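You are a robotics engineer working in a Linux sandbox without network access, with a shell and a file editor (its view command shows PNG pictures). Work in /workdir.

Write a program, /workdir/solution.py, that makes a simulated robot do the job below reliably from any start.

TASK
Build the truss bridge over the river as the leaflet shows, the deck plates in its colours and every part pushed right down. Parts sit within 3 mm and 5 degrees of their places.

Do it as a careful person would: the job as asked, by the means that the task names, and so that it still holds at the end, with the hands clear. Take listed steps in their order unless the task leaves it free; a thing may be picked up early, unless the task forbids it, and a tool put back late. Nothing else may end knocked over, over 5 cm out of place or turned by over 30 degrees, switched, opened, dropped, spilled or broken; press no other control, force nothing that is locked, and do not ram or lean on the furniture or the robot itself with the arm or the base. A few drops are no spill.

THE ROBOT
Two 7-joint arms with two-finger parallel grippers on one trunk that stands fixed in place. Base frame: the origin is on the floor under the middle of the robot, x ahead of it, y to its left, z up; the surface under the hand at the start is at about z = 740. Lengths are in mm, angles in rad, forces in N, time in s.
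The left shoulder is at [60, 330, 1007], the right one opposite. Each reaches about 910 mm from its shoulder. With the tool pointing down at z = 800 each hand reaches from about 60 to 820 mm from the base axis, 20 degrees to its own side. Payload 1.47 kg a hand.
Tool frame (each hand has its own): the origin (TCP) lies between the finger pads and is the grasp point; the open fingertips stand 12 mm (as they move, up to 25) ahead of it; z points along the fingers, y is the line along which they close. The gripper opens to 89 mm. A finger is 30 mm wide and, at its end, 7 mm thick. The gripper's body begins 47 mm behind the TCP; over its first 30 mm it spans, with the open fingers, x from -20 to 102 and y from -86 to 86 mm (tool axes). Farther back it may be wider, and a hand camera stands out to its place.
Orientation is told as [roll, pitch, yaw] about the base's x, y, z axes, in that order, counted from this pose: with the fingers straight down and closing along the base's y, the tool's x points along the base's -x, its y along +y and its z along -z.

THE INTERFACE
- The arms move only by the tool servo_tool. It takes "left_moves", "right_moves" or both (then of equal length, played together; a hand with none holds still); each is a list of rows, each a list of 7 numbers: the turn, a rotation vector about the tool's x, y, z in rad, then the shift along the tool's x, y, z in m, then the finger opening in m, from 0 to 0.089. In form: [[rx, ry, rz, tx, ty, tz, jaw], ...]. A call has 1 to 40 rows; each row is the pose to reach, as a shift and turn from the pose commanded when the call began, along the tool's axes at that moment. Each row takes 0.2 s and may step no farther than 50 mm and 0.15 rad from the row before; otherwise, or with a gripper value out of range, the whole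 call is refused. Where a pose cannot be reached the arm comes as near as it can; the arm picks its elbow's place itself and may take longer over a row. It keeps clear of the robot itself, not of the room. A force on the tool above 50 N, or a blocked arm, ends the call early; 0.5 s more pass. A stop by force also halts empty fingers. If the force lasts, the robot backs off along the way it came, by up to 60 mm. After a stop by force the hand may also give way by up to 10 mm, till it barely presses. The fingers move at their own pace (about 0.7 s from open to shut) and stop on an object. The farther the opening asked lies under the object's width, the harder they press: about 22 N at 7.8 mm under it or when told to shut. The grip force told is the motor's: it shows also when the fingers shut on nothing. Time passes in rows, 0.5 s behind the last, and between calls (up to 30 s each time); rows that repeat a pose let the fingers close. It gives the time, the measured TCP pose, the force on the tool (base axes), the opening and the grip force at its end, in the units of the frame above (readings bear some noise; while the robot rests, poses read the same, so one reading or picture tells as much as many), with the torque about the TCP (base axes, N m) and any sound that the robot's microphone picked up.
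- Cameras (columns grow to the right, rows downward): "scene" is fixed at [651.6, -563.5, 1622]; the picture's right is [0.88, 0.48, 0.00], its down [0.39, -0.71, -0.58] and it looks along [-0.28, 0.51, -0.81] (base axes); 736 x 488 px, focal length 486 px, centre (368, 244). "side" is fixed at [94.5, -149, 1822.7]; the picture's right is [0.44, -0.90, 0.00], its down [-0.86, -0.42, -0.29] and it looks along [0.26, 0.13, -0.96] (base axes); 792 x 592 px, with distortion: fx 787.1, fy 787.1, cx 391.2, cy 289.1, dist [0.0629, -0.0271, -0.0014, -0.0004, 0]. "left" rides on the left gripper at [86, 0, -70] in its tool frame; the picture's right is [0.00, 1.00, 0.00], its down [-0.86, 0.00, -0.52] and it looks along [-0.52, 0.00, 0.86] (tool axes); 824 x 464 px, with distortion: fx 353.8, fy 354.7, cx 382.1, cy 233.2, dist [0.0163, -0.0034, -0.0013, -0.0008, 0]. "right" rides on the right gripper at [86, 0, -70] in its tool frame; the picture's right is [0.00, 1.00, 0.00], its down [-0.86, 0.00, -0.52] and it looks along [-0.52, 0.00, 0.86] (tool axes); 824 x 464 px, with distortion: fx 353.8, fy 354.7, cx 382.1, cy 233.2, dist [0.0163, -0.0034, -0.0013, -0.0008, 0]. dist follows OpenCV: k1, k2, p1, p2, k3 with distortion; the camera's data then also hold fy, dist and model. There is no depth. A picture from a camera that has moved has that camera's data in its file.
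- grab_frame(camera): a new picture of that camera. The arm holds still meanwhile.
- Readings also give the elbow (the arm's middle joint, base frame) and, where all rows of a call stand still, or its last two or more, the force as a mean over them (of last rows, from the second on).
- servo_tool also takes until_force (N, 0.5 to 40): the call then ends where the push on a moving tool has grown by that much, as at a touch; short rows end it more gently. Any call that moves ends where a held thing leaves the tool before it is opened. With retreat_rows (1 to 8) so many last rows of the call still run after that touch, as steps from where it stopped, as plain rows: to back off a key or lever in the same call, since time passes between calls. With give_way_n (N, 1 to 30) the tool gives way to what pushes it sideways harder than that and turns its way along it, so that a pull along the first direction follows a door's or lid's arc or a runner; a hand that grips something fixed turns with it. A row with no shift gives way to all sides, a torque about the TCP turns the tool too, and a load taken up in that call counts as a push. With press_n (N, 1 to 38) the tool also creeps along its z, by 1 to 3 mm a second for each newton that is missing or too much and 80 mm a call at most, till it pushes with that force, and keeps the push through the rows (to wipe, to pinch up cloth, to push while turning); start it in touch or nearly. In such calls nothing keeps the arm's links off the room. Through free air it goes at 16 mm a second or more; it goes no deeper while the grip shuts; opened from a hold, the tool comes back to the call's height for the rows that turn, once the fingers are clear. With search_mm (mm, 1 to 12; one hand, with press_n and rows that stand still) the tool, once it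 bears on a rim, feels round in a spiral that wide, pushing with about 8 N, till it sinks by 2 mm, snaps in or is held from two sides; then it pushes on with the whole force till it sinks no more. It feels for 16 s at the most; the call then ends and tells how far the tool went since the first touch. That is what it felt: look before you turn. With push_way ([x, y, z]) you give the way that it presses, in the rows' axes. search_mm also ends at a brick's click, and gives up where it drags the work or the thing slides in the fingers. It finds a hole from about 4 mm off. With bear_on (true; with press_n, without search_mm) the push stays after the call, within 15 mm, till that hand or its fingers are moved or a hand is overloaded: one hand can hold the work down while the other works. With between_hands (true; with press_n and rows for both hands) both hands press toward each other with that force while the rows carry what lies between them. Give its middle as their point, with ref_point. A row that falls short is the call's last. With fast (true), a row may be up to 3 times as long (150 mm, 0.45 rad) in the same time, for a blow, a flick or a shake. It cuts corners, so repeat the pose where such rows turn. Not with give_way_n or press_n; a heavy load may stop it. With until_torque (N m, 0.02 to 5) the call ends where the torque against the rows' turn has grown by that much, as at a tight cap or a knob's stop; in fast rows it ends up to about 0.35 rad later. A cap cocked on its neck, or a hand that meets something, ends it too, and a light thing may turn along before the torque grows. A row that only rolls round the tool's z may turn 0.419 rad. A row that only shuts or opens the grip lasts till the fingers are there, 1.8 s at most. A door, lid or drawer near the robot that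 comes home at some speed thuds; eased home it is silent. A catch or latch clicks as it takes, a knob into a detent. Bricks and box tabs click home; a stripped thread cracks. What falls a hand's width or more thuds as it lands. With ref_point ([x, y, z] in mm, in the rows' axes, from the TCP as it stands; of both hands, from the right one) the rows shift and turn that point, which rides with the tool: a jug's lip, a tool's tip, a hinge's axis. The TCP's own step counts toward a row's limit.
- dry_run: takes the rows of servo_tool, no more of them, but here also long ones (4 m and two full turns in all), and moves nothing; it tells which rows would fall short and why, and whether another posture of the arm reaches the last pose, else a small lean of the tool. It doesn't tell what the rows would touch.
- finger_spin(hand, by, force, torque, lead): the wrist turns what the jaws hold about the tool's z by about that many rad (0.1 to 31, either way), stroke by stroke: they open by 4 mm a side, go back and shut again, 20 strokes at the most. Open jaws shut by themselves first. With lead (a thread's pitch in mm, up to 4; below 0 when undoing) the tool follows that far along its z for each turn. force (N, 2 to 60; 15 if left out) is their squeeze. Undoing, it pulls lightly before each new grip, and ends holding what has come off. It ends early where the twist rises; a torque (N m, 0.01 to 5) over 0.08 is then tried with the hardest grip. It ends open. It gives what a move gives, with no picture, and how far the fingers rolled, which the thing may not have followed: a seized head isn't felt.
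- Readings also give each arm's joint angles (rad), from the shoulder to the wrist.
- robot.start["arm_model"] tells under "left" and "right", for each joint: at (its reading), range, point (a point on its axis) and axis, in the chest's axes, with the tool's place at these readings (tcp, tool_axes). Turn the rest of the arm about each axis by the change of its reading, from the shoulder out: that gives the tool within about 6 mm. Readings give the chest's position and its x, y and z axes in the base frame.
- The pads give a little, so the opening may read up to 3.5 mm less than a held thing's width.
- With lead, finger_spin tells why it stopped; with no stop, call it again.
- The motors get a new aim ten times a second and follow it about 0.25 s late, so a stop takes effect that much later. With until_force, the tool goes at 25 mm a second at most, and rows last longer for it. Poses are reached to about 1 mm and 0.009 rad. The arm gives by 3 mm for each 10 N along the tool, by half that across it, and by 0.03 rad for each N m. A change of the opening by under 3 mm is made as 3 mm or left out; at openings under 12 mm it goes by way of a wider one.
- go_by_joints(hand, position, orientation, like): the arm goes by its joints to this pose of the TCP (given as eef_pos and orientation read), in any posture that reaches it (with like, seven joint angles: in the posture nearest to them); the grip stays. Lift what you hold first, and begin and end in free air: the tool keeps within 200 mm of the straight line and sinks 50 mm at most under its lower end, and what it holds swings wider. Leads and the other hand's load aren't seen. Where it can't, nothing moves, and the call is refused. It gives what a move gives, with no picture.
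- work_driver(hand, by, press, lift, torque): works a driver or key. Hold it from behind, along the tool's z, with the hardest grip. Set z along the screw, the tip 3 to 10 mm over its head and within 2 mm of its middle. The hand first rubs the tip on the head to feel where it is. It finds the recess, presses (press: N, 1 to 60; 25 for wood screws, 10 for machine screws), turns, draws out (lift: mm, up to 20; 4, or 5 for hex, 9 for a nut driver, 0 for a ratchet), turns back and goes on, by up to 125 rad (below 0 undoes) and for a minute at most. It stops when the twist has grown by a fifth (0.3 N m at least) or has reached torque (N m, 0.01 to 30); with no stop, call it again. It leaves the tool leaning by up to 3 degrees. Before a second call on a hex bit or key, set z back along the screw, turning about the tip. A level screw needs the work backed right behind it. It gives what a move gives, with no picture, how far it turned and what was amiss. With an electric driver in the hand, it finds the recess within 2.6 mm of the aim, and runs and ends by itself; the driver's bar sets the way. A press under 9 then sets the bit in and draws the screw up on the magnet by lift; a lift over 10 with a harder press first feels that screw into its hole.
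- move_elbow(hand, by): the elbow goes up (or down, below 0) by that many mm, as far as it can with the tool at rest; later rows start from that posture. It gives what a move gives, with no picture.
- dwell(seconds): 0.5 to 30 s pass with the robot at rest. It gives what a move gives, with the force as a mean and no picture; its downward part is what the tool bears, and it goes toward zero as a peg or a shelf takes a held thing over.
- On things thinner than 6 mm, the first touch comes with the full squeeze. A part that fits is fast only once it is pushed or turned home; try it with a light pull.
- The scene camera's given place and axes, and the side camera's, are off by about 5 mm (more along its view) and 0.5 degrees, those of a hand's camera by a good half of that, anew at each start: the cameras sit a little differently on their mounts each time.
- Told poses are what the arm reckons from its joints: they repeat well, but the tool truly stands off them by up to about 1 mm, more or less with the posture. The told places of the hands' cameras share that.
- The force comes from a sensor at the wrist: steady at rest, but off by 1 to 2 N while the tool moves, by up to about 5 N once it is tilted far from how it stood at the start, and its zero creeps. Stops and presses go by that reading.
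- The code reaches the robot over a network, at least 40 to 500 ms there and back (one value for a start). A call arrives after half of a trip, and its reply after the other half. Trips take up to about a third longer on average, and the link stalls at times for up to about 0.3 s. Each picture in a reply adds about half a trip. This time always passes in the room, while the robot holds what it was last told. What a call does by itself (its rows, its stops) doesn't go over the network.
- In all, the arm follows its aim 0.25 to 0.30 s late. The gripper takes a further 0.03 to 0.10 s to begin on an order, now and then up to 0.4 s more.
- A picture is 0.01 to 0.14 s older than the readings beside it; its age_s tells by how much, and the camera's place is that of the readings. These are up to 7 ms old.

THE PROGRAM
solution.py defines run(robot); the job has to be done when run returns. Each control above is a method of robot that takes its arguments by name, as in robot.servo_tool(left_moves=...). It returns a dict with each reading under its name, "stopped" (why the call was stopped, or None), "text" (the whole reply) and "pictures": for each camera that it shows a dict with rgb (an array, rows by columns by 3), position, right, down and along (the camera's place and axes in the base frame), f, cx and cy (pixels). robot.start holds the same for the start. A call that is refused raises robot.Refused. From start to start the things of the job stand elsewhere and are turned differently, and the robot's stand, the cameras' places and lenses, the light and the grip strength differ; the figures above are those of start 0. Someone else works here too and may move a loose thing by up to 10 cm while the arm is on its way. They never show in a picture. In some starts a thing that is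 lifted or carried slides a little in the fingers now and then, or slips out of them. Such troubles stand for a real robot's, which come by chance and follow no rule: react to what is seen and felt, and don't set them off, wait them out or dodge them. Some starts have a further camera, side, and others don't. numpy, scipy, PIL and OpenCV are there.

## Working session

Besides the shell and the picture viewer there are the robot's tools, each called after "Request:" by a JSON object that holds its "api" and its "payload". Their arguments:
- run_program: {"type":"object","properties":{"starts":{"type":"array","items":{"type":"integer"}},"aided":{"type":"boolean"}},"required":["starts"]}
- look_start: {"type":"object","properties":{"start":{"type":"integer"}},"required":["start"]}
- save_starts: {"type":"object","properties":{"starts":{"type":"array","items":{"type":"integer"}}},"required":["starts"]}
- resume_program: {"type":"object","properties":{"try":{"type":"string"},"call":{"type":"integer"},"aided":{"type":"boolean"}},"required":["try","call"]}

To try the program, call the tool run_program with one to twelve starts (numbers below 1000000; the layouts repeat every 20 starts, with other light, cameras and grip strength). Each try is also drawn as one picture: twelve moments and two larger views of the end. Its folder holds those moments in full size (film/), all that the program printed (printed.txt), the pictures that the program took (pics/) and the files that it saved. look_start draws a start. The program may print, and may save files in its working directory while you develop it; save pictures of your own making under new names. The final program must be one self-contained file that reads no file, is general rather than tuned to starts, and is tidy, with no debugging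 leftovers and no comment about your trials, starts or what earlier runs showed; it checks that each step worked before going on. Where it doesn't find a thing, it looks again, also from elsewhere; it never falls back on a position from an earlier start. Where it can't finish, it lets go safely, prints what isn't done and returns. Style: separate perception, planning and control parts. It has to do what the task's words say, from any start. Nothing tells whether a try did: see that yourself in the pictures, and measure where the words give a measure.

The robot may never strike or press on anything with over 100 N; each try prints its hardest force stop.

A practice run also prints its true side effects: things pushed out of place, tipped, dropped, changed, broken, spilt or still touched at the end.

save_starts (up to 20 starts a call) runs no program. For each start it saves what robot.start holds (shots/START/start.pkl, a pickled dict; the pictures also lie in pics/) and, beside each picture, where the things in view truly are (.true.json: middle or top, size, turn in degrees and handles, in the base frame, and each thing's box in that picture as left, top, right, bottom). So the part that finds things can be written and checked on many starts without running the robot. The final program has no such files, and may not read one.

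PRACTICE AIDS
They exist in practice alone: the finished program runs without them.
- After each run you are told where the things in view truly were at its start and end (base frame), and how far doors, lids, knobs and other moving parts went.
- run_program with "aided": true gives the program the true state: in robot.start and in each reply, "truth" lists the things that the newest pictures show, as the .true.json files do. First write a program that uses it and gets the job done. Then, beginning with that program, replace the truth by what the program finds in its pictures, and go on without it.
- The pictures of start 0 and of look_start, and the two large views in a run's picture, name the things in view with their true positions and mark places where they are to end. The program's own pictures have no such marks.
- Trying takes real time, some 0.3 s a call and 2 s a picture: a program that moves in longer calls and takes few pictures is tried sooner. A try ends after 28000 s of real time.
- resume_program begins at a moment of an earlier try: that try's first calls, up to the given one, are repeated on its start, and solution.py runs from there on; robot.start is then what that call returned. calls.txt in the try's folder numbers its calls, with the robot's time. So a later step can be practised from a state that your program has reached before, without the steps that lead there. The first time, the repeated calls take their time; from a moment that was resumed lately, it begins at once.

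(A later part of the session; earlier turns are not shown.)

```bash
cd /workdir && ls dev v runs && wc -l dev/*.py && cat dev/a_geom.py dev/b_shape.py dev/b_kit.py
```

```text
dev:
a_geom.py
b_kit.py
b_shape.py
c_kin.py
d_ctl.py
data.py
e1.py
e2.py
e3.py
e4.py
e5.py
e6.py
e_plan.py
p_view.py
q_find.py
r_bench.py
xlib.py
xlib2.py

runs:
002_start1
003_start0
004_start0
005_start4
006_start20
006_start21
006_start23
006_start25
006_start26
006_start27
006_start29
006_start31
006_start34
006_start35
006_start36
006_start38
007_start0
008_start40
008_start41
008_start42
008_start43
008_start44
008_start48
008_start50
008_start52
008_start53
008_start57
008_start58
008_start61

v:
a.png
b.png
c.png
c_base.png
c_girder.png
c_leaf.png
c_leaf2.png
c_leaf3.png
c_leaf4.png
c_pier.png
c_pier2.png
c_plate.png
c_tie.png
c_truss.png
c_truss2.png
c_truss3.png
cal006.pkl
colours.pkl
leaflets.pkl
m_left_0.png
m_left_12.png
m_left_16.png
m_left_4.png
m_left_8.png
m_right_0.png
m_right_12.png
m_right_16.png
m_right_4.png
m_right_8.png
m_scene_0.png
m_scene_12.png
m_scene_16.png
m_scene_4.png
m_scene_8.png
m_side_0.png
m_side_12.png
m_side_16.png
m_side_4.png
m_side_8.png
o0.txt
o1.txt
s0_left.png
s0_right.png
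s0_scene.png
s0_side.png
s1.py
s2.py
s3.py
s4.py
s6_left.png
s6_right.png
s6_scene.png
s6_side.png
t1.py
t2.py
t2_0.pkl
t2_1.pkl
t3.py
t4.py
t5.py
t6.py
t7.py
t8.py
t8b.py
t9.py
   90 dev/a_geom.py
  113 dev/b_kit.py
  141 dev/b_shape.py
  114 dev/c_kin.py
   75 dev/d_ctl.py
   53 dev/data.py
   15 dev/e1.py
   49 dev/e2.py
   29 dev/e3.py
   32 dev/e4.py
   69 dev/e5.py
  102 dev/e6.py
  335 dev/e_plan.py
  187 dev/p_view.py
  172 dev/q_find.py
  184 dev/r_bench.py
   51 dev/xlib.py
   22 dev/xlib2.py
 1833 total
import functools
import itertools

import cv2
import numpy as np
from scipy.spatial.transform import Rotation

HANDS = ("left", "right")
EX, EY, EZ = np.eye(3)
FINGERS_DOWN = np.diag([-1.0, 1.0, -1.0])


# ----------------------------------------------------------------------------
# Geometry. A pose is a 4 x 4 matrix; lengths are in mm.
# ----------------------------------------------------------------------------

def rot(vector):
    return cv2.Rodrigues(np.asarray(vector, float))[0]


def rotvec(matrix):
    return Rotation.from_matrix(matrix).as_rotvec()


def pose(position=(0, 0, 0), axes=None):
    result = np.eye(4)
    result[:3, 3] = position
    if axes is not None:
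        result[:3, :3] = axes
    return result


def inverse(frame):
    return pose(-frame[:3, :3].T @ frame[:3, 3], frame[:3, :3].T)


def apply(frame, points):
    return np.asarray(points, float) @ frame[:3, :3].T + frame[:3, 3]


def shifted(frame, shift):
    return pose(frame[:3, 3] + shift, frame[:3, :3])


def nudged(frame, twist):
    """The frame after a shift (twist[:3]) and a turn (twist[3:]) in its own axes."""
    return frame @ pose(twist[:3], rot(twist[3:]))


def gap(first, second):
    """Distance and angle between two poses."""
    between = inverse(first) @ second
    return np.linalg.norm(between[:3, 3]), np.linalg.norm(rotvec(between[:3, :3]))


def unit(vectors):
    vectors = np.asarray(vectors, float)
    return vectors / np.maximum(np.linalg.norm(vectors, axis=-1, keepdims=True), 1e-12)


def wrap(angle):
    return (angle + np.pi) % (2 * np.pi) - np.pi


def align(start, end):
    """The smallest rotation that takes one direction to another."""
    axis = np.cross(start, end)
    return rot(unit(axis) * np.arctan2(np.linalg.norm(axis), np.dot(start, end)))


def grid(*steps):
    return np.array(list(itertools.product(*steps)), float)


def upper_face(frame):
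    """Which of a frame's six axis directions points most nearly up."""
    heights = frame[2, :3]
    axis = np.argmax(np.abs(heights))
    return np.sign(heights[axis]) * np.eye(3)[axis]


def tool_axes(yaw, pitch=0.0, roll=0.0):
    return rot(EZ * yaw) @ rot(EY * pitch) @ rot(EX * roll) @ FINGERS_DOWN


def yaw_and_lean(axes):
    """Splits tool axes into a yaw and a lean (a level rotation vector) applied after it."""
    lean = align(-EZ, axes[:, 2])
    level = lean.T @ axes @ FINGERS_DOWN
    return np.arctan2(level[1, 0], level[0, 0]), rotvec(lean)


class Solids:
    """A set of boxes, each given by a pose and half its size."""

    CORNERS = np.array(list(itertools.product((-1.0, 1.0), repeat=3)))

    def __init__(self, frames=(), halves=()):
        self.frames = np.reshape(frames, (-1, 4, 4))
        self.halves = np.reshape(halves, (-1, 3))

    @staticmethod
    def spanning(*spans):
        """Upright boxes, each given as (x0, x1, y0, y1, z0, z1)."""
        spans = np.reshape(spans, (-1, 3, 2)).astype(float)
        return Solids([pose(span.mean(1)) for span in spans], np.abs(np.diff(spans)) / 2)

    def __add__(self, other):
        return Solids(np.concatenate([self.frames, other.frames]),
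                      np.concatenate([self.halves, other.halves]))

    def __getitem__(self, index):
        return Solids(self.frames[index], self.halves[index])

    def moved(self, frame):
        return Solids(frame @ self.frames, self.halves)

    def grown(self, margin):
        return Solids(self.frames, self.halves + margin)

    def corners(self):
        local = self.CORNERS * self.halves[:, None]
        return local @ self.frames[:, :3, :3].transpose(0, 2, 1) + self.frames[:, None, :3, 3]

    def hide(self, points, eye):
        """Which of the points cannot be seen from the eye."""
        axes, centres = self.frames[:, :3, :3], self.frames[:, None, :3, 3]
        start = (points - centres) @ axes
        ray = (eye - centres) @ axes - start + 1e-9
        middle, width = -start / ray, np.abs(self.halves[:, None] / ray)
        enter, leave = (middle - width).max(2), (middle + width).min(2)
        return ((leave > np.maximum(enter, 0)) & (enter < 1)).any(0)

    def height(self, points):
        """The highest top of these upright boxes over each of the points."""
        local = (points - self.frames[:, None, :3, 3]) @ self.frames[:, :3, :2]
        over = (np.abs(local) < self.halves[:, None, :2]).all(2)
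        return np.where(over, (self.frames[:, 2, 3] + self.halves[:, 2])[:, None], -np.inf).max(0)

    def clearance(self, other, enough=30.0):
        """The narrowest gap to another set; below zero where the two overlap."""
        apart = other.frames[None, :, :3, 3] - self.frames[:, None, :3, 3]
        mine, theirs = (np.einsum("nij,nj->ni", np.abs(s.frames[:, :3, :3]), s.halves)
                        for s in (self, other))
        i, j = np.nonzero((np.abs(apart) - mine[:, None] - theirs[None]).max(2) < enough)
        if not len(i):
            return enough
        first = self.frames[i, :3, :3].transpose(0, 2, 1)
        second = other.frames[j, :3, :3].transpose(0, 2, 1)
        crossed = unit(np.cross(first[:, :, None], second[:, None]).reshape(-1, 9, 3))
        ways = np.concatenate([first, second, crossed], 1).transpose(0, 2, 1)
        gaps = (np.abs(apart[i, j, None] @ ways) - self.halves[i, None] @ np.abs(first @ ways)
                - other.halves[j, None] @ np.abs(second @ ways))[:, 0]
        gaps[np.linalg.norm(ways, axis=1) < 0.99] = -np.inf
        return min(enough, gaps.max(1).min())


class Shape:
    """A rigid thing: its solids and sample points on the edges that a camera sees."""

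    def __init__(self, name, size, spacing):
        self.name, self.size, self.spacing = name, np.array(size, float), spacing
        self.solids = Solids()
        self.samples = np.zeros((0, 4, 3))
        self.rounded = np.zeros(0, bool)

    def line(self, start, end, face, other_face, rounded=False):
        """An edge between two faces. A rounded one shows only in the outline."""
        count = max(1, round(np.linalg.norm(np.subtract(end, start)) / self.spacing))
        shares = (np.arange(count)[:, None] + 0.5) / count
        along = unit(np.subtract(end, start))
        rows = [(point, along, face, other_face) for point in start + shares * (end - start)]
        self.samples = np.concatenate([self.samples, rows])
        self.rounded = np.r_[self.rounded, [rounded] * count]

    def erase(self, point, radius):
        kept = np.linalg.norm(self.samples[:, 0] - point, axis=1) > radius
        self.samples, self.rounded = self.samples[kept], self.rounded[kept]

    def mark(self, corners, face):
        """A closed outline on a face, such as a rim or a painted border."""
        corners = np.array(corners, float)
        for start, end in zip(corners, np.roll(corners, -1, 0)):
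            self.line(start, end, face, face)

    def box(self, centre, size, slope=0.0):
        frame, half = pose(centre, rot(-EY * slope)), np.array(size) / 2
        self.solids += Solids(frame, half)
        for axis, first, second in itertools.product(range(3), (-1, 1), (-1, 1)):
            along, a, b = np.roll(np.eye(3), -axis, 0) * [[1], [first], [second]]
            start, end = apply(frame, [(a + b - along) * half, (a + b + along) * half])
            self.line(start, end, frame[:3, :3] @ a, frame[:3, :3] @ b)

    def slot(self, x, z, length, width):
        self.mark([(x + a * length / 2, b * width / 2, z)
                   for a, b in ((1, 1), (1, -1), (-1, -1), (-1, 1))], EZ)

    def hole(self, x, y, radius, thickness):
        for side in (-1, 1):
            self.mark([x, y, side * thickness / 2] + radius * spokes(12), side * EZ)

    def peg(self, foot, height, radius=2.5, taper=2.5):
        self.solids += Solids(pose(foot + EZ * height / 2), [0.7 * radius, 0.7 * radius, height / 2])
        rim = radius * spokes(12) + foot
        shoulder = rim + EZ * (height - taper)
        faces = unit(spokes(12) + np.roll(spokes(12), -1, 0))
        for k, face in enumerate(faces):
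            self.line(rim[k], rim[(k + 1) % 12], face, face)
            self.line(rim[k], shoulder[k], face, faces[k - 1], rounded=True)
        self.mark(radius / 2 * spokes(8) + foot + EZ * height, EZ)

    def edges(self, frame, eye, creases=True):
        """The edge points that face the eye, their directions and, in the outline, the way out."""
        eye = apply(inverse(frame), eye)
        points, along, face, other_face = self.samples.transpose(1, 0, 2)
        sight = unit(eye - points)
        facing = np.array([(sight * face).sum(1), (sight * other_face).sum(1)])
        outline = (facing.max(0) > 0) & (facing.min(0) <= 0)
        shown = np.where(self.rounded, outline, facing.max(0) > 0.02)
        if not creases:
            shown &= outline | (face == other_face).all(1)
        outward = face + other_face
        shown[shown] = ~self.solids.hide(points[shown] + 0.2 * outward[shown], eye)
        turn = frame[:3, :3].T
        return (apply(frame, points[shown]), along[shown] @ turn,
                (outward * outline[:, None])[shown] @ turn)


def spokes(count):
    angles = 2 * np.pi * np.arange(count) / count
    return np.c_[np.cos(angles), np.sin(angles), np.zeros(count)]


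# ----------------------------------------------------------------------------
# The kit. A part's x runs along it, its y across it and its z up as it is built in.
# ----------------------------------------------------------------------------

TABLE_HEIGHT = 740.0
BOARD_THICKNESS = 11.0
PIER_PLACES = (-105, 105)
PLATE_PLACES = (-110, -66, -22, 22, 66, 110)
TRUSS_PLACES = (-31, 31)
TIE_PLACES = (-75, 0, 75)
PLATE_TINTS = ("red", "yellow", "blue")
PLAN_SCALE = 0.578
PLAN_ON_LEAFLET = pose(axes=rot(EX * np.pi / 3)) @ pose((98, 48, 0))


def base_shape():
    shape = Shape("base", (320, 110, 14), 5.0)
    shape.box((0, 0, 0), shape.size)
    for x in (-80, 80):
        shape.line(np.array([x, -55, 7]), np.array([x, 55, 7]), EZ, EZ)
    for x in PIER_PLACES:
        shape.slot(x, 7, 16, 52)
    return shape


def pier_shape():
    shape = Shape("pier", (88, 32, 40), 2.0)
    shape.box((0, 0, 0), shape.size)
    shape.box((0, 0, -24.5), (50, 14, 9))
    shape.peg(20 * EZ, 9, 3.0)
    for x in TRUSS_PLACES:
        shape.slot(x, 20, 9, 23)
    return shape


def girder_shape():
    shape = Shape("girder", (270, 46, 10), 4.0)
    shape.box((0, 0, 0), shape.size)
    for x in PIER_PLACES:
        shape.hole(x, 0, 3.2, 10)
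    for x, y in itertools.product(PLATE_PLACES, (-14, 14)):
        shape.peg(np.array([x, y, 5]), 8)
    return shape


def plate_shape():
    shape = Shape("plate", (42, 50, 10), 1.5)
    shape.box((0, 0, 0), shape.size)
    for y in (-14, 14):
        shape.hole(0, y, 2.9, 10)
    return shape


def truss_shape():
    shape = Shape("truss", (270, 6, 75), 2.5)
    for k in range(8):
        shape.box((32 * (k - 3.5), 0, 0), (71, 2, 9), (-1) ** k * np.arctan2(56, 32))
    shape.box((0, 0, -33), (270, 6, 9))
    shape.box((0, 0, 33), (200, 6, 9))
    for x in PIER_PLACES:
        shape.box((x, 0, -43.5), (20, 6, 12))
    for x, side in itertools.product(TIE_PLACES, (-1, 1)):
        shape.box((x + 10 * side, 0, 40), (5, 6, 5))
    return shape


def tie_shape():
    shape = Shape("tie", (88, 12, 16), 1.5)
    shape.box((0, 0, 0), shape.size)
    for x, side in itertools.product(TRUSS_PLACES, (-1, 1)):
        shape.erase((x, 6 * side, -8), 4.4)
        corners = [np.array([x + a, 6 * side, z]) for a, z in ((-4, -8), (-3.5, -2), (3.5, -2), (4, -8))]
        for start, end in zip(corners, corners[1:]):
            shape.line(start, end, side * EY, side * EY)
        shape.line(np.array([x + 4.5 * side, -5, -8]), np.array([x + 4.5 * side, 5, -8]), -EZ, -EZ)
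    return shape


def plan_shape():
    """The leaflet's drawing of the bridge from above."""
    shape = Shape("plan", PLAN_SCALE * BASE.size * [1, 1, 0.01], 3.0)
    shape.box((0, 0, 0), shape.size)
    return shape


BASE, PIER, GIRDER = base_shape(), pier_shape(), girder_shape()
PLATE, TRUSS, TIE, PLAN = plate_shape(), truss_shape(), tie_shape(), plan_shape()

CAMERA_SEAT = np.array([86.0, 0.0, -70.0])
CAMERA_SIGHT = unit([-0.52, 0.0, 0.86])


def finger_reach(opening):
    """How far the fingertips stand ahead of the TCP; they swing on 55 mm links."""
    return np.sqrt(55 ** 2 - (opening / 2 - 9) ** 2) - 30


def fingers(opening):
    tip, spans = finger_reach(opening), []
    for side, (half, inner, outer, front, back) in itertools.product((-1, 1), (
            (15, 0, 7, 0, 40), (16, 0, 13, 13, 45), (19, 3, 22, 36, 56), (19, 8, 34, 48, 72))):
        spans.append((-half, half, side * (opening / 2 + inner), side * (opening / 2 + outer),
                      tip - back, tip - front))
    return Solids.spanning(*spans)


def gripper(opening):
    """The fingers with their links, the camera, the gripper's body and the wrist."""
    return fingers(opening) + Solids.spanning(
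        (-20, 20, -opening / 2 - 42, opening / 2 + 42, -77, -47), (20, 104, -45, 45, -110, -47),
        (-45, 45, -55, 55, -160, -70), (-55, 55, -55, 55, -290, -160))
```

```bash
cd /workdir && cat dev/p_view.py dev/q_find.py
```

```text
# ----------------------------------------------------------------------------
# Perception: pictures and the fitting of shapes to their edges
# ----------------------------------------------------------------------------

# Each tint is a region of log(red / green), log(blue / green), bounded by lines.
TINTS = {
    "red": [(1, 0, 0.55)],
    "yellow": [(-0.7, -0.7, 0.3), (1, 0, -0.17)],
    "blue": [(-0.7, 0.7, 0.25), (0, 1, 0.08)],
    "green": [(-1, 0, 0.15), (0, -1, 0.18)],
    "wood": [(0.7, -0.7, 0.12), (0.7, 0.7, -0.34), (-1, 0, -0.58), (1, 0, -0.1)],
}


class View:
    """One picture and the camera that took it."""

    def __init__(self, picture, correction=np.eye(4), cast=None):
        axes = Rotation.from_matrix(np.array([picture[k] for k in ("right", "down", "along")]).T)
        self.told = pose(picture["position"], axes.as_matrix())
        self.frame = self.told @ correction
        self.focal = np.array([picture["f"], picture.get("fy", picture["f"])])
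        self.centre = np.array([picture["cx"], picture["cy"]]) - 0.5
        self.distortion = np.array(picture.get("dist", np.zeros(5)), float)
        self.tone = cv2.GaussianBlur(np.asarray(picture["rgb"], np.float32), (0, 0), 0.7)
        self.size = np.array(self.tone.shape[1::-1])
        self.chroma = np.log((self.tone[..., ::2] + 8) / (self.tone[..., 1:2] + 8))
        self.cast = np.median(self.chroma[::8, ::8], (0, 1)) if cast is None else cast
        self.blockers = Solids()
        self.masks = {}

    @property
    def eye(self):
        return self.frame[:3, 3]

    def project(self, points):
        local = (points - self.eye) @ self.frame[:3, :3]
        flat = np.clip(local[..., :2] / np.maximum(local[..., 2:], 1.0), -2, 2)
        x, y = flat[..., 0], flat[..., 1]
        k1, k2, p1, p2, k3 = self.distortion
        r2 = x * x + y * y
        gain = 1 + r2 * (k1 + r2 * (k2 + r2 * k3))
        bent = np.stack([x * gain + 2 * p1 * x * y + p2 * (r2 + 2 * x * x),
                         y * gain + 2 * p2 * x * y + p1 * (r2 + 2 * y * y)], -1)
        return bent * self.focal + self.centre

    def on_level(self, pixels, z):
        """Where the rays through these pixels meet a level plane."""
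        matrix = np.vstack([np.c_[np.diag(self.focal), self.centre], EZ])
        flat = cv2.undistortPoints(np.reshape(pixels, (-1, 1, 2)).astype(float), matrix,
                                   self.distortion)[:, 0]
        rays = np.c_[flat, np.ones(len(flat))] @ self.frame[:3, :3].T
        return self.eye + rays * (z - self.eye[2]) / np.minimum(rays[:, 2:], -0.05)

    def shows(self, points, border=3):
        pixels = self.project(points)
        inside = ((pixels > border) & (pixels < self.size - 1 - border)).all(-1)
        return inside & ((points - self.eye) @ self.frame[:3, 2] > 10) & \
            ~self.blockers.hide(points, self.eye)

    def mask(self, tint):
        """How surely (0 to 1) each pixel has that tint."""
        if tint not in self.masks:
            inside = np.min([(self.chroma - self.cast) @ (a, b) - limit
                             for a, b, limit in TINTS[tint]], 0)
            self.masks[tint] = np.clip(0.5 + inside / 0.1, 0, 1).astype(np.float32)
        return self.masks[tint]

    def covered(self, solids):
        """The pixels on which some solids appear."""
        image = np.zeros(self.size[::-1], np.uint8)
        for corners in solids.corners():
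            cv2.fillConvexPoly(image, cv2.convexHull(self.project(corners).astype(np.int32)), 1)
        return image > 0


def sample(image, pixels):
    grid = np.asarray(pixels, np.float32).reshape(len(pixels), -1, 2)
    values = cv2.remap(image, grid, None, cv2.INTER_LINEAR, borderMode=cv2.BORDER_REPLICATE)
    return values.reshape(pixels.shape[:-1] + image.shape[2:])


def edge_normals(view, points, along, outward):
    """Edge points in a picture: their pixels, the way across the edge (outward in an
    outline), their motion that way per mm of shift, and which lie in the outline."""
    pixels = view.project(points)
    motion = (view.project(points[:, None] + 0.1 * np.eye(3)) - pixels[:, None]) / 0.1
    normal = unit(np.einsum("ni,nij->nj", along, motion))[:, ::-1] * [1, -1]
    leaving = np.einsum("ni,nij,nj->n", outward, motion, normal)
    normal[leaving < 0] *= -1
    return pixels, normal, np.einsum("nij,nj->ni", motion, normal), leaving != 0


def match_edges(view, shape, frame, reach, blockers=Solids(), mask=None):
    """Finds in a picture the edges of a shape that lies about at `frame`.

    Gives the edge points, how each moves across its edge per mm of shift, how far
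    off (px) the edge was found, and how clear it is (0 to 1).
    """
    points, along, outward = shape.edges(frame, view.eye, creases=reach < 3)
    shown = view.shows(points) & ~blockers.hide(points, view.eye)
    points = points[shown]
    if not len(points):
        return points, points, np.zeros(0), np.zeros(0)
    pixels, normal, motion, outline = edge_normals(view, points, along[shown], outward[shown])
    tangent = normal[:, ::-1] * [1, -1]

    steps = np.arange(-2 * reach - 4, 2 * reach + 5) / 2
    line = pixels[:, None] + normal[:, None] * steps[:, None]
    profile = sum(sample(view.tone, line + k * tangent[:, None]) for k in (-1.2, 0, 1.2)) / 3
    slope = np.linalg.norm(profile[:, 5:-3] - profile[:, 3:-5], axis=2)
    slope /= np.sqrt(profile[:, 4:-4].mean(2) / 128 + 0.1)
    merit = np.sqrt(slope) * np.exp(-0.5 * (steps[4:-4] / (0.6 * reach)) ** 2)
    fitting = np.ones_like(merit)
    if mask is not None:
        own = sample(mask, line)
        before, after = own[:, :-8], own[:, 8:]
        fitting = 0.2 + 0.8 * np.where(outline[:, None], before * (1 - after), np.maximum(before, after))
    peaks = (slope[:, 1:-1] >= slope[:, :-2]) & (slope[:, 1:-1] > slope[:, 2:])
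    best = np.argmax((merit * fitting)[:, 1:-1] * peaks, 1) + 1
    before, at, after = (slope[np.arange(len(best)), best + k] for k in (-1, 0, 1))
    offset = steps[4:-4][best] + np.clip((after - before) / (4 * (2 * at - before - after) + 1e-6), -0.5, 0.5)
    clarity = peaks.any(1) * fitting[np.arange(len(best)), best] * at ** 2 / (at ** 2 + 8 ** 2)
    return points, motion, offset, clarity


def levers(points, motion, centre, axes):
    """How edge points move in the picture as their body shifts and turns about `centre`."""
    return np.c_[motion @ axes, np.cross(points - centre, motion) @ axes]


def robust_step(jacobian, offset, clarity, reach, strayed, spread):
    """The change that best explains the offsets, held back by a prior of that spread."""
    step, stiffness = np.zeros(len(spread)), 1 / np.square(spread)
    for scale in np.geomspace(reach, max(0.4, reach / 5), 5):
        weight = clarity / (1 + ((offset - jacobian @ step) / scale) ** 2) ** 2 / 1.5
        step = np.linalg.solve((jacobian.T * weight) @ jacobian + np.diag(stiffness),
                               (jacobian.T * weight) @ offset - stiffness * strayed)
    return step


def fit(views, shape, frame, spread, reaches, blockers=Solids(), tint=None, axes=np.eye(3)):
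    """Refines a pose. `spread` is its uncertainty along and about the given axes."""
    strayed = np.zeros(6)
    for reach in reaches:
        found = [match_edges(view, shape, frame, reach, blockers, tint and view.mask(tint))
                 for view in views]
        points, motion, offset, clarity = map(np.concatenate, zip(*found))
        step = robust_step(levers(points, motion, frame[:3, 3], axes), offset, clarity,
                           reach, strayed, spread)
        strayed += step
        frame = pose(frame[:3, 3] + axes @ step[:3], rot(axes @ step[3:]) @ frame[:3, :3])
    return frame


def support(views, shape, frame, blockers=Solids()):
    """The share of a shape's visible edge points that the pictures bear out.

    Lengthwise and crosswise edges count alike, so that any long strip does not pass.
    """
    found = [match_edges(view, shape, frame, 2, blockers) for view in views]
    _, motion, offset, clarity = map(np.concatenate, zip(*found))
    lengthwise = np.abs(unit(motion) @ frame[:3, 0]) < 0.05
    matched = clarity * np.exp(-offset ** 2 / 1.5)
    return np.mean([(matched[group].sum() + 1) / (group.sum() + 3)
                    for group in (lengthwise, ~lengthwise)])


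def calibrate(views, frame, blockers=Solids()):
    """Fits a hand camera's seat on its mount together with the pose of the base."""
    spread = [4, 4, 4, 0.01, 0.01, 0.01, 10, 10, 0.3, 0.001, 0.001, 0.05]
    strayed, correction = np.zeros(12), np.eye(4)
    for reach in (14, 10, 6, 4, 2, 2):
        rows = []
        for view in views:
            view.frame = view.told @ correction
            points, motion, offset, clarity = match_edges(view, BASE, frame, reach, blockers)
            rows.append((np.c_[-levers(points, motion, view.eye, view.frame[:3, :3]),
                               levers(points, motion, frame[:3, 3], frame[:3, :3])], offset, clarity))
        step = robust_step(*map(np.concatenate, zip(*rows)), reach, strayed, spread)
        strayed += step
        correction, frame = nudged(correction, step[:6]), nudged(frame, step[6:])
    for view in views:
        view.frame = view.told @ correction
    return correction, frame


# ----------------------------------------------------------------------------
# Perception: finding things
# ----------------------------------------------------------------------------

class Sketch:
    """The coarse look of a thing: the edges of its main box and spots of known tint.

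    The first spot is the anchor from which a search starts.
    """

    def __init__(self, size, spots=None):
        self.shape = Shape("sketch", size, sum(size) / 18)
        self.shape.box((0, 0, 0), size)
        self.step = 14 / np.linalg.norm(size)
        steps = [np.linspace(-1, 1, 1 + 2 * int(np.ceil(side / max(size) * 2))) * (side / 2 - 4)
                 for side in size]
        inner = np.array(sorted(itertools.product(*steps), key=np.linalg.norm))
        self.spots = spots or {None: inner}

    def tints(self, tint):
        return [name or tint for name in self.spots]

    def probes(self, view, frame):
        """What to look for at a pose: groups of pixels, each with its layer and its weight.

        Layers 0 to 7 are edges by direction, 8 is the lack of the first tint, and the
        tints follow.
        """
        pixels, normal, _, outline = edge_normals(view, *self.shape.edges(frame, view.eye))
        groups = [(pixels, np.round(np.arctan2(normal[:, 1], normal[:, 0]) * 8 / np.pi) % 8, 0.45),
                  ((pixels + 6 * normal)[outline], 8, 0.2)]
        return groups + [(view.project(apply(frame, spots)), 9 + k, 0.35 / len(self.spots))
                         for k, spots in enumerate(self.spots.values())]


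def edge_layers(view):
    """For eight directions: how clearly an edge of that direction runs near each pixel."""
    scaled = np.sqrt(view.tone * 128)
    right, down = (cv2.Sobel(scaled, -1, *order, scale=0.25) for order in ((1, 0), (0, 1)))
    xx, xy, yy = ((a * b).sum(2) for a, b in ((right, right), (right, down), (down, down)))
    layers = []
    for angle in np.arange(8) * np.pi / 4:
        power = np.maximum((xx - yy) * np.cos(angle) + 2 * xy * np.sin(angle) - 0.5 * (xx + yy), 0)
        clear = (power / (power + 40)).astype(np.float32)
        layers.append(cv2.GaussianBlur(cv2.dilate(clear, np.ones((3, 3))), (0, 0), 1.5))
    return layers


def scan(view, sketch, tint, stances, ground, ignored=Solids()):
    """Rough poses at which a picture may show a thing, the likeliest first.

    A stance is a list of attitudes with the height of the anchor over the ground.
    """
    masks = [view.mask(name) for name in sketch.tints(tint)]
    layers = np.array(edge_layers(view) + [1 - masks[0]] + masks)
    layers[:, view.covered(view.blockers)] = 0.45
    border = 300
    layers = np.pad(layers, ((0, 0), (border, border), (border, border)), constant_values=0.35)
    strides = np.array([1, layers.shape[2]])
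    seeds = (cv2.blur(masks[0], (5, 5)) > 0.6) & ~view.covered(view.blockers + ignored)
    seeds = 2 * np.argwhere(seeds[::2, ::2])[:, ::-1]
    if not len(seeds):
        return []
    anchor = next(iter(sketch.spots.values()))[0]
    found = []
    for attitudes, height in stances:
        places = ground(view, seeds, height)
        usable = np.isfinite(places[:, 2])
        pixels, places = seeds[usable], places[usable]
        tiles = pixels // 64 @ [1, 64]
        scores, turns = np.zeros(len(pixels)), np.zeros(len(pixels), int)
        for tile in np.unique(tiles):
            members = np.nonzero(tiles == tile)[0]
            middle = places[members].mean(0)
            starts = (pixels[members] + border) @ strides
            results = np.zeros((len(attitudes), len(members)))
            for result, axes in zip(results, attitudes):
                for probes, layer, weight in sketch.probes(view, pose(middle - axes @ anchor, axes)):
                    offsets = np.clip(np.round(probes - view.project(middle)), -border, border)
                    offsets = (offsets @ strides + layer * layers[0].size).astype(int)
                    result += weight * layers.take(starts[:, None] + offsets).mean(1)
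            scores[members], turns[members] = results.max(0), results.argmax(0)
        for _ in range(5):
            if not scores.any():
                break
            best = scores.argmax()
            axes = attitudes[turns[best]]
            found.append((scores[best], pose(places[best] - axes @ anchor, axes)))
            scores[np.linalg.norm(places - places[best], axis=1) < 18] = 0
    return sorted(found, key=lambda item: -item[0])


SKETCHES = {shape: Sketch(shape.size) for shape in (PIER, GIRDER, PLATE, TIE)}
SKETCHES[BASE] = Sketch(BASE.size, {"blue": grid((0, -35, 35, -70, 70), (0, -40, 40), [7]),
                                    "green": grid((-145, -125, -90, 90, 125, 145), (-40, 40), [7])})
SKETCHES[PLAN] = Sketch(PLAN.size, {"green": grid((86, -86, 55, -55), (0, -28, 28), [0])[:8],
                                    "blue": grid((-35, -12, 12, 35), (-28, 28), [0])})
SKETCHES[TRUSS] = Sketch(TRUSS.size, {"green": grid((16, -16, 48, -48, 80, -80, 112, -112), [0], [0]),
                                      "wood": grid(range(-90, 91, 30), [0], (-33, 33))})
RESTS = {PIER: (EZ, EY, EX), GIRDER: (EZ,), PLATE: (EZ,), TRUSS: (EY,), TIE: (EZ, EY, EX)}
HALF_TURN = pose(axes=rot(EX * np.pi))


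def stances(shape):
    """The ways in which a loose part may lie, for `scan`."""
    yaws = np.arange(0, 2 * np.pi if shape is TRUSS else np.pi, SKETCHES[shape].step)
    return [([rot(EZ * yaw) @ align(up, EZ) for yaw in yaws],
             (shape.solids.corners() @ up).max()) for up in RESTS[shape]]


def credit(views, shape, tint, frame, blockers=Solids()):
    """How well (0 to 1) the pictures bear out a thing at a pose, by its edges and its tints."""
    sketch, tinted = SKETCHES[shape], [np.zeros(0)]
    for view, (name, spots) in itertools.product(views, sketch.spots.items()):
        points = apply(frame, spots)
        points = points[view.shows(points) & ~blockers.hide(points, view.eye)]
        if len(points):
            tinted.append(sample(view.mask(name or tint), view.project(points)))
    tinted = np.concatenate(tinted)
    agreeing = (tinted.sum() + 0.5) / (len(tinted) + 0.5)
    return support(views, shape, frame, blockers) * (0.4 + 0.6 * agreeing)


def showing(views, frame):
    """The views that show the middle of a thing."""
    return [view for view in views if view.shows(frame[None, :3, 3], 10)[0]]


def find_flat_thing(views, shape, attitudes, height):
    """The pose of the base or of the leaflet's plan, or None if no view shows it."""
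    rough = [(score, frame, view) for view in views for score, frame in
             scan(view, SKETCHES[shape], None, [(attitudes, height)],
                  lambda view, pixels, height: view.on_level(pixels, TABLE_HEIGHT + height))]
    if not rough:
        return None
    score, frame, view = max(rough, key=lambda item: item[0])
    return fit([view], shape, frame, [8, 8, 1, 0.003, 0.003, 0.1], (9, 6, 4, 2)) if score > 0.72 else None


def find_base(views):
    attitudes = [rot(EZ * yaw) for yaw in np.arange(-np.pi, 0, SKETCHES[BASE].step)]
    return find_flat_thing(views, BASE, attitudes, BOARD_THICKNESS + BASE.size[2])


def find_plan(views, site):
    attitudes = [site[:3, :3] @ rot(EZ * yaw) @ PLAN_ON_LEAFLET[:3, :3]
                 for yaw in np.arange(-0.6, 0.61, 0.06)]
    return find_flat_thing(views, PLAN, attitudes, PLAN_ON_LEAFLET[2, 3])


def read_plan(views, frame):
    """The tints of the deck plates in the leaflet's plan, or None if one is not clear."""
    tints = []
    for x in PLATE_PLACES:
        points = apply(frame, PLAN_SCALE * grid(x + np.arange(-16, 17, 4), range(-18, 19, 6), [0]))
        seen = [(view, points[view.shows(points)]) for view in views]
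        seen = [(view, view.project(shown)) for view, shown in seen if len(shown) > 30]
        shares = [max((sample(view.mask(tint), pixels).mean() for view, pixels in seen), default=0)
                  for tint in PLATE_TINTS]
        if max(shares) < 0.35:
            return None
        tints.append(PLATE_TINTS[np.argmax(shares)])
    return tints


def board_cast(views, site):
    """A camera's colour cast, from the grey board on both sides of the base."""
    points = apply(site, grid([*range(-370, -170, 8), *range(174, 374, 8)], range(-120, 175, 8), [-7]))
    return np.median(np.concatenate([sample(view.chroma, view.project(points))[view.shows(points)]
                                     for view in views]), 0)
```

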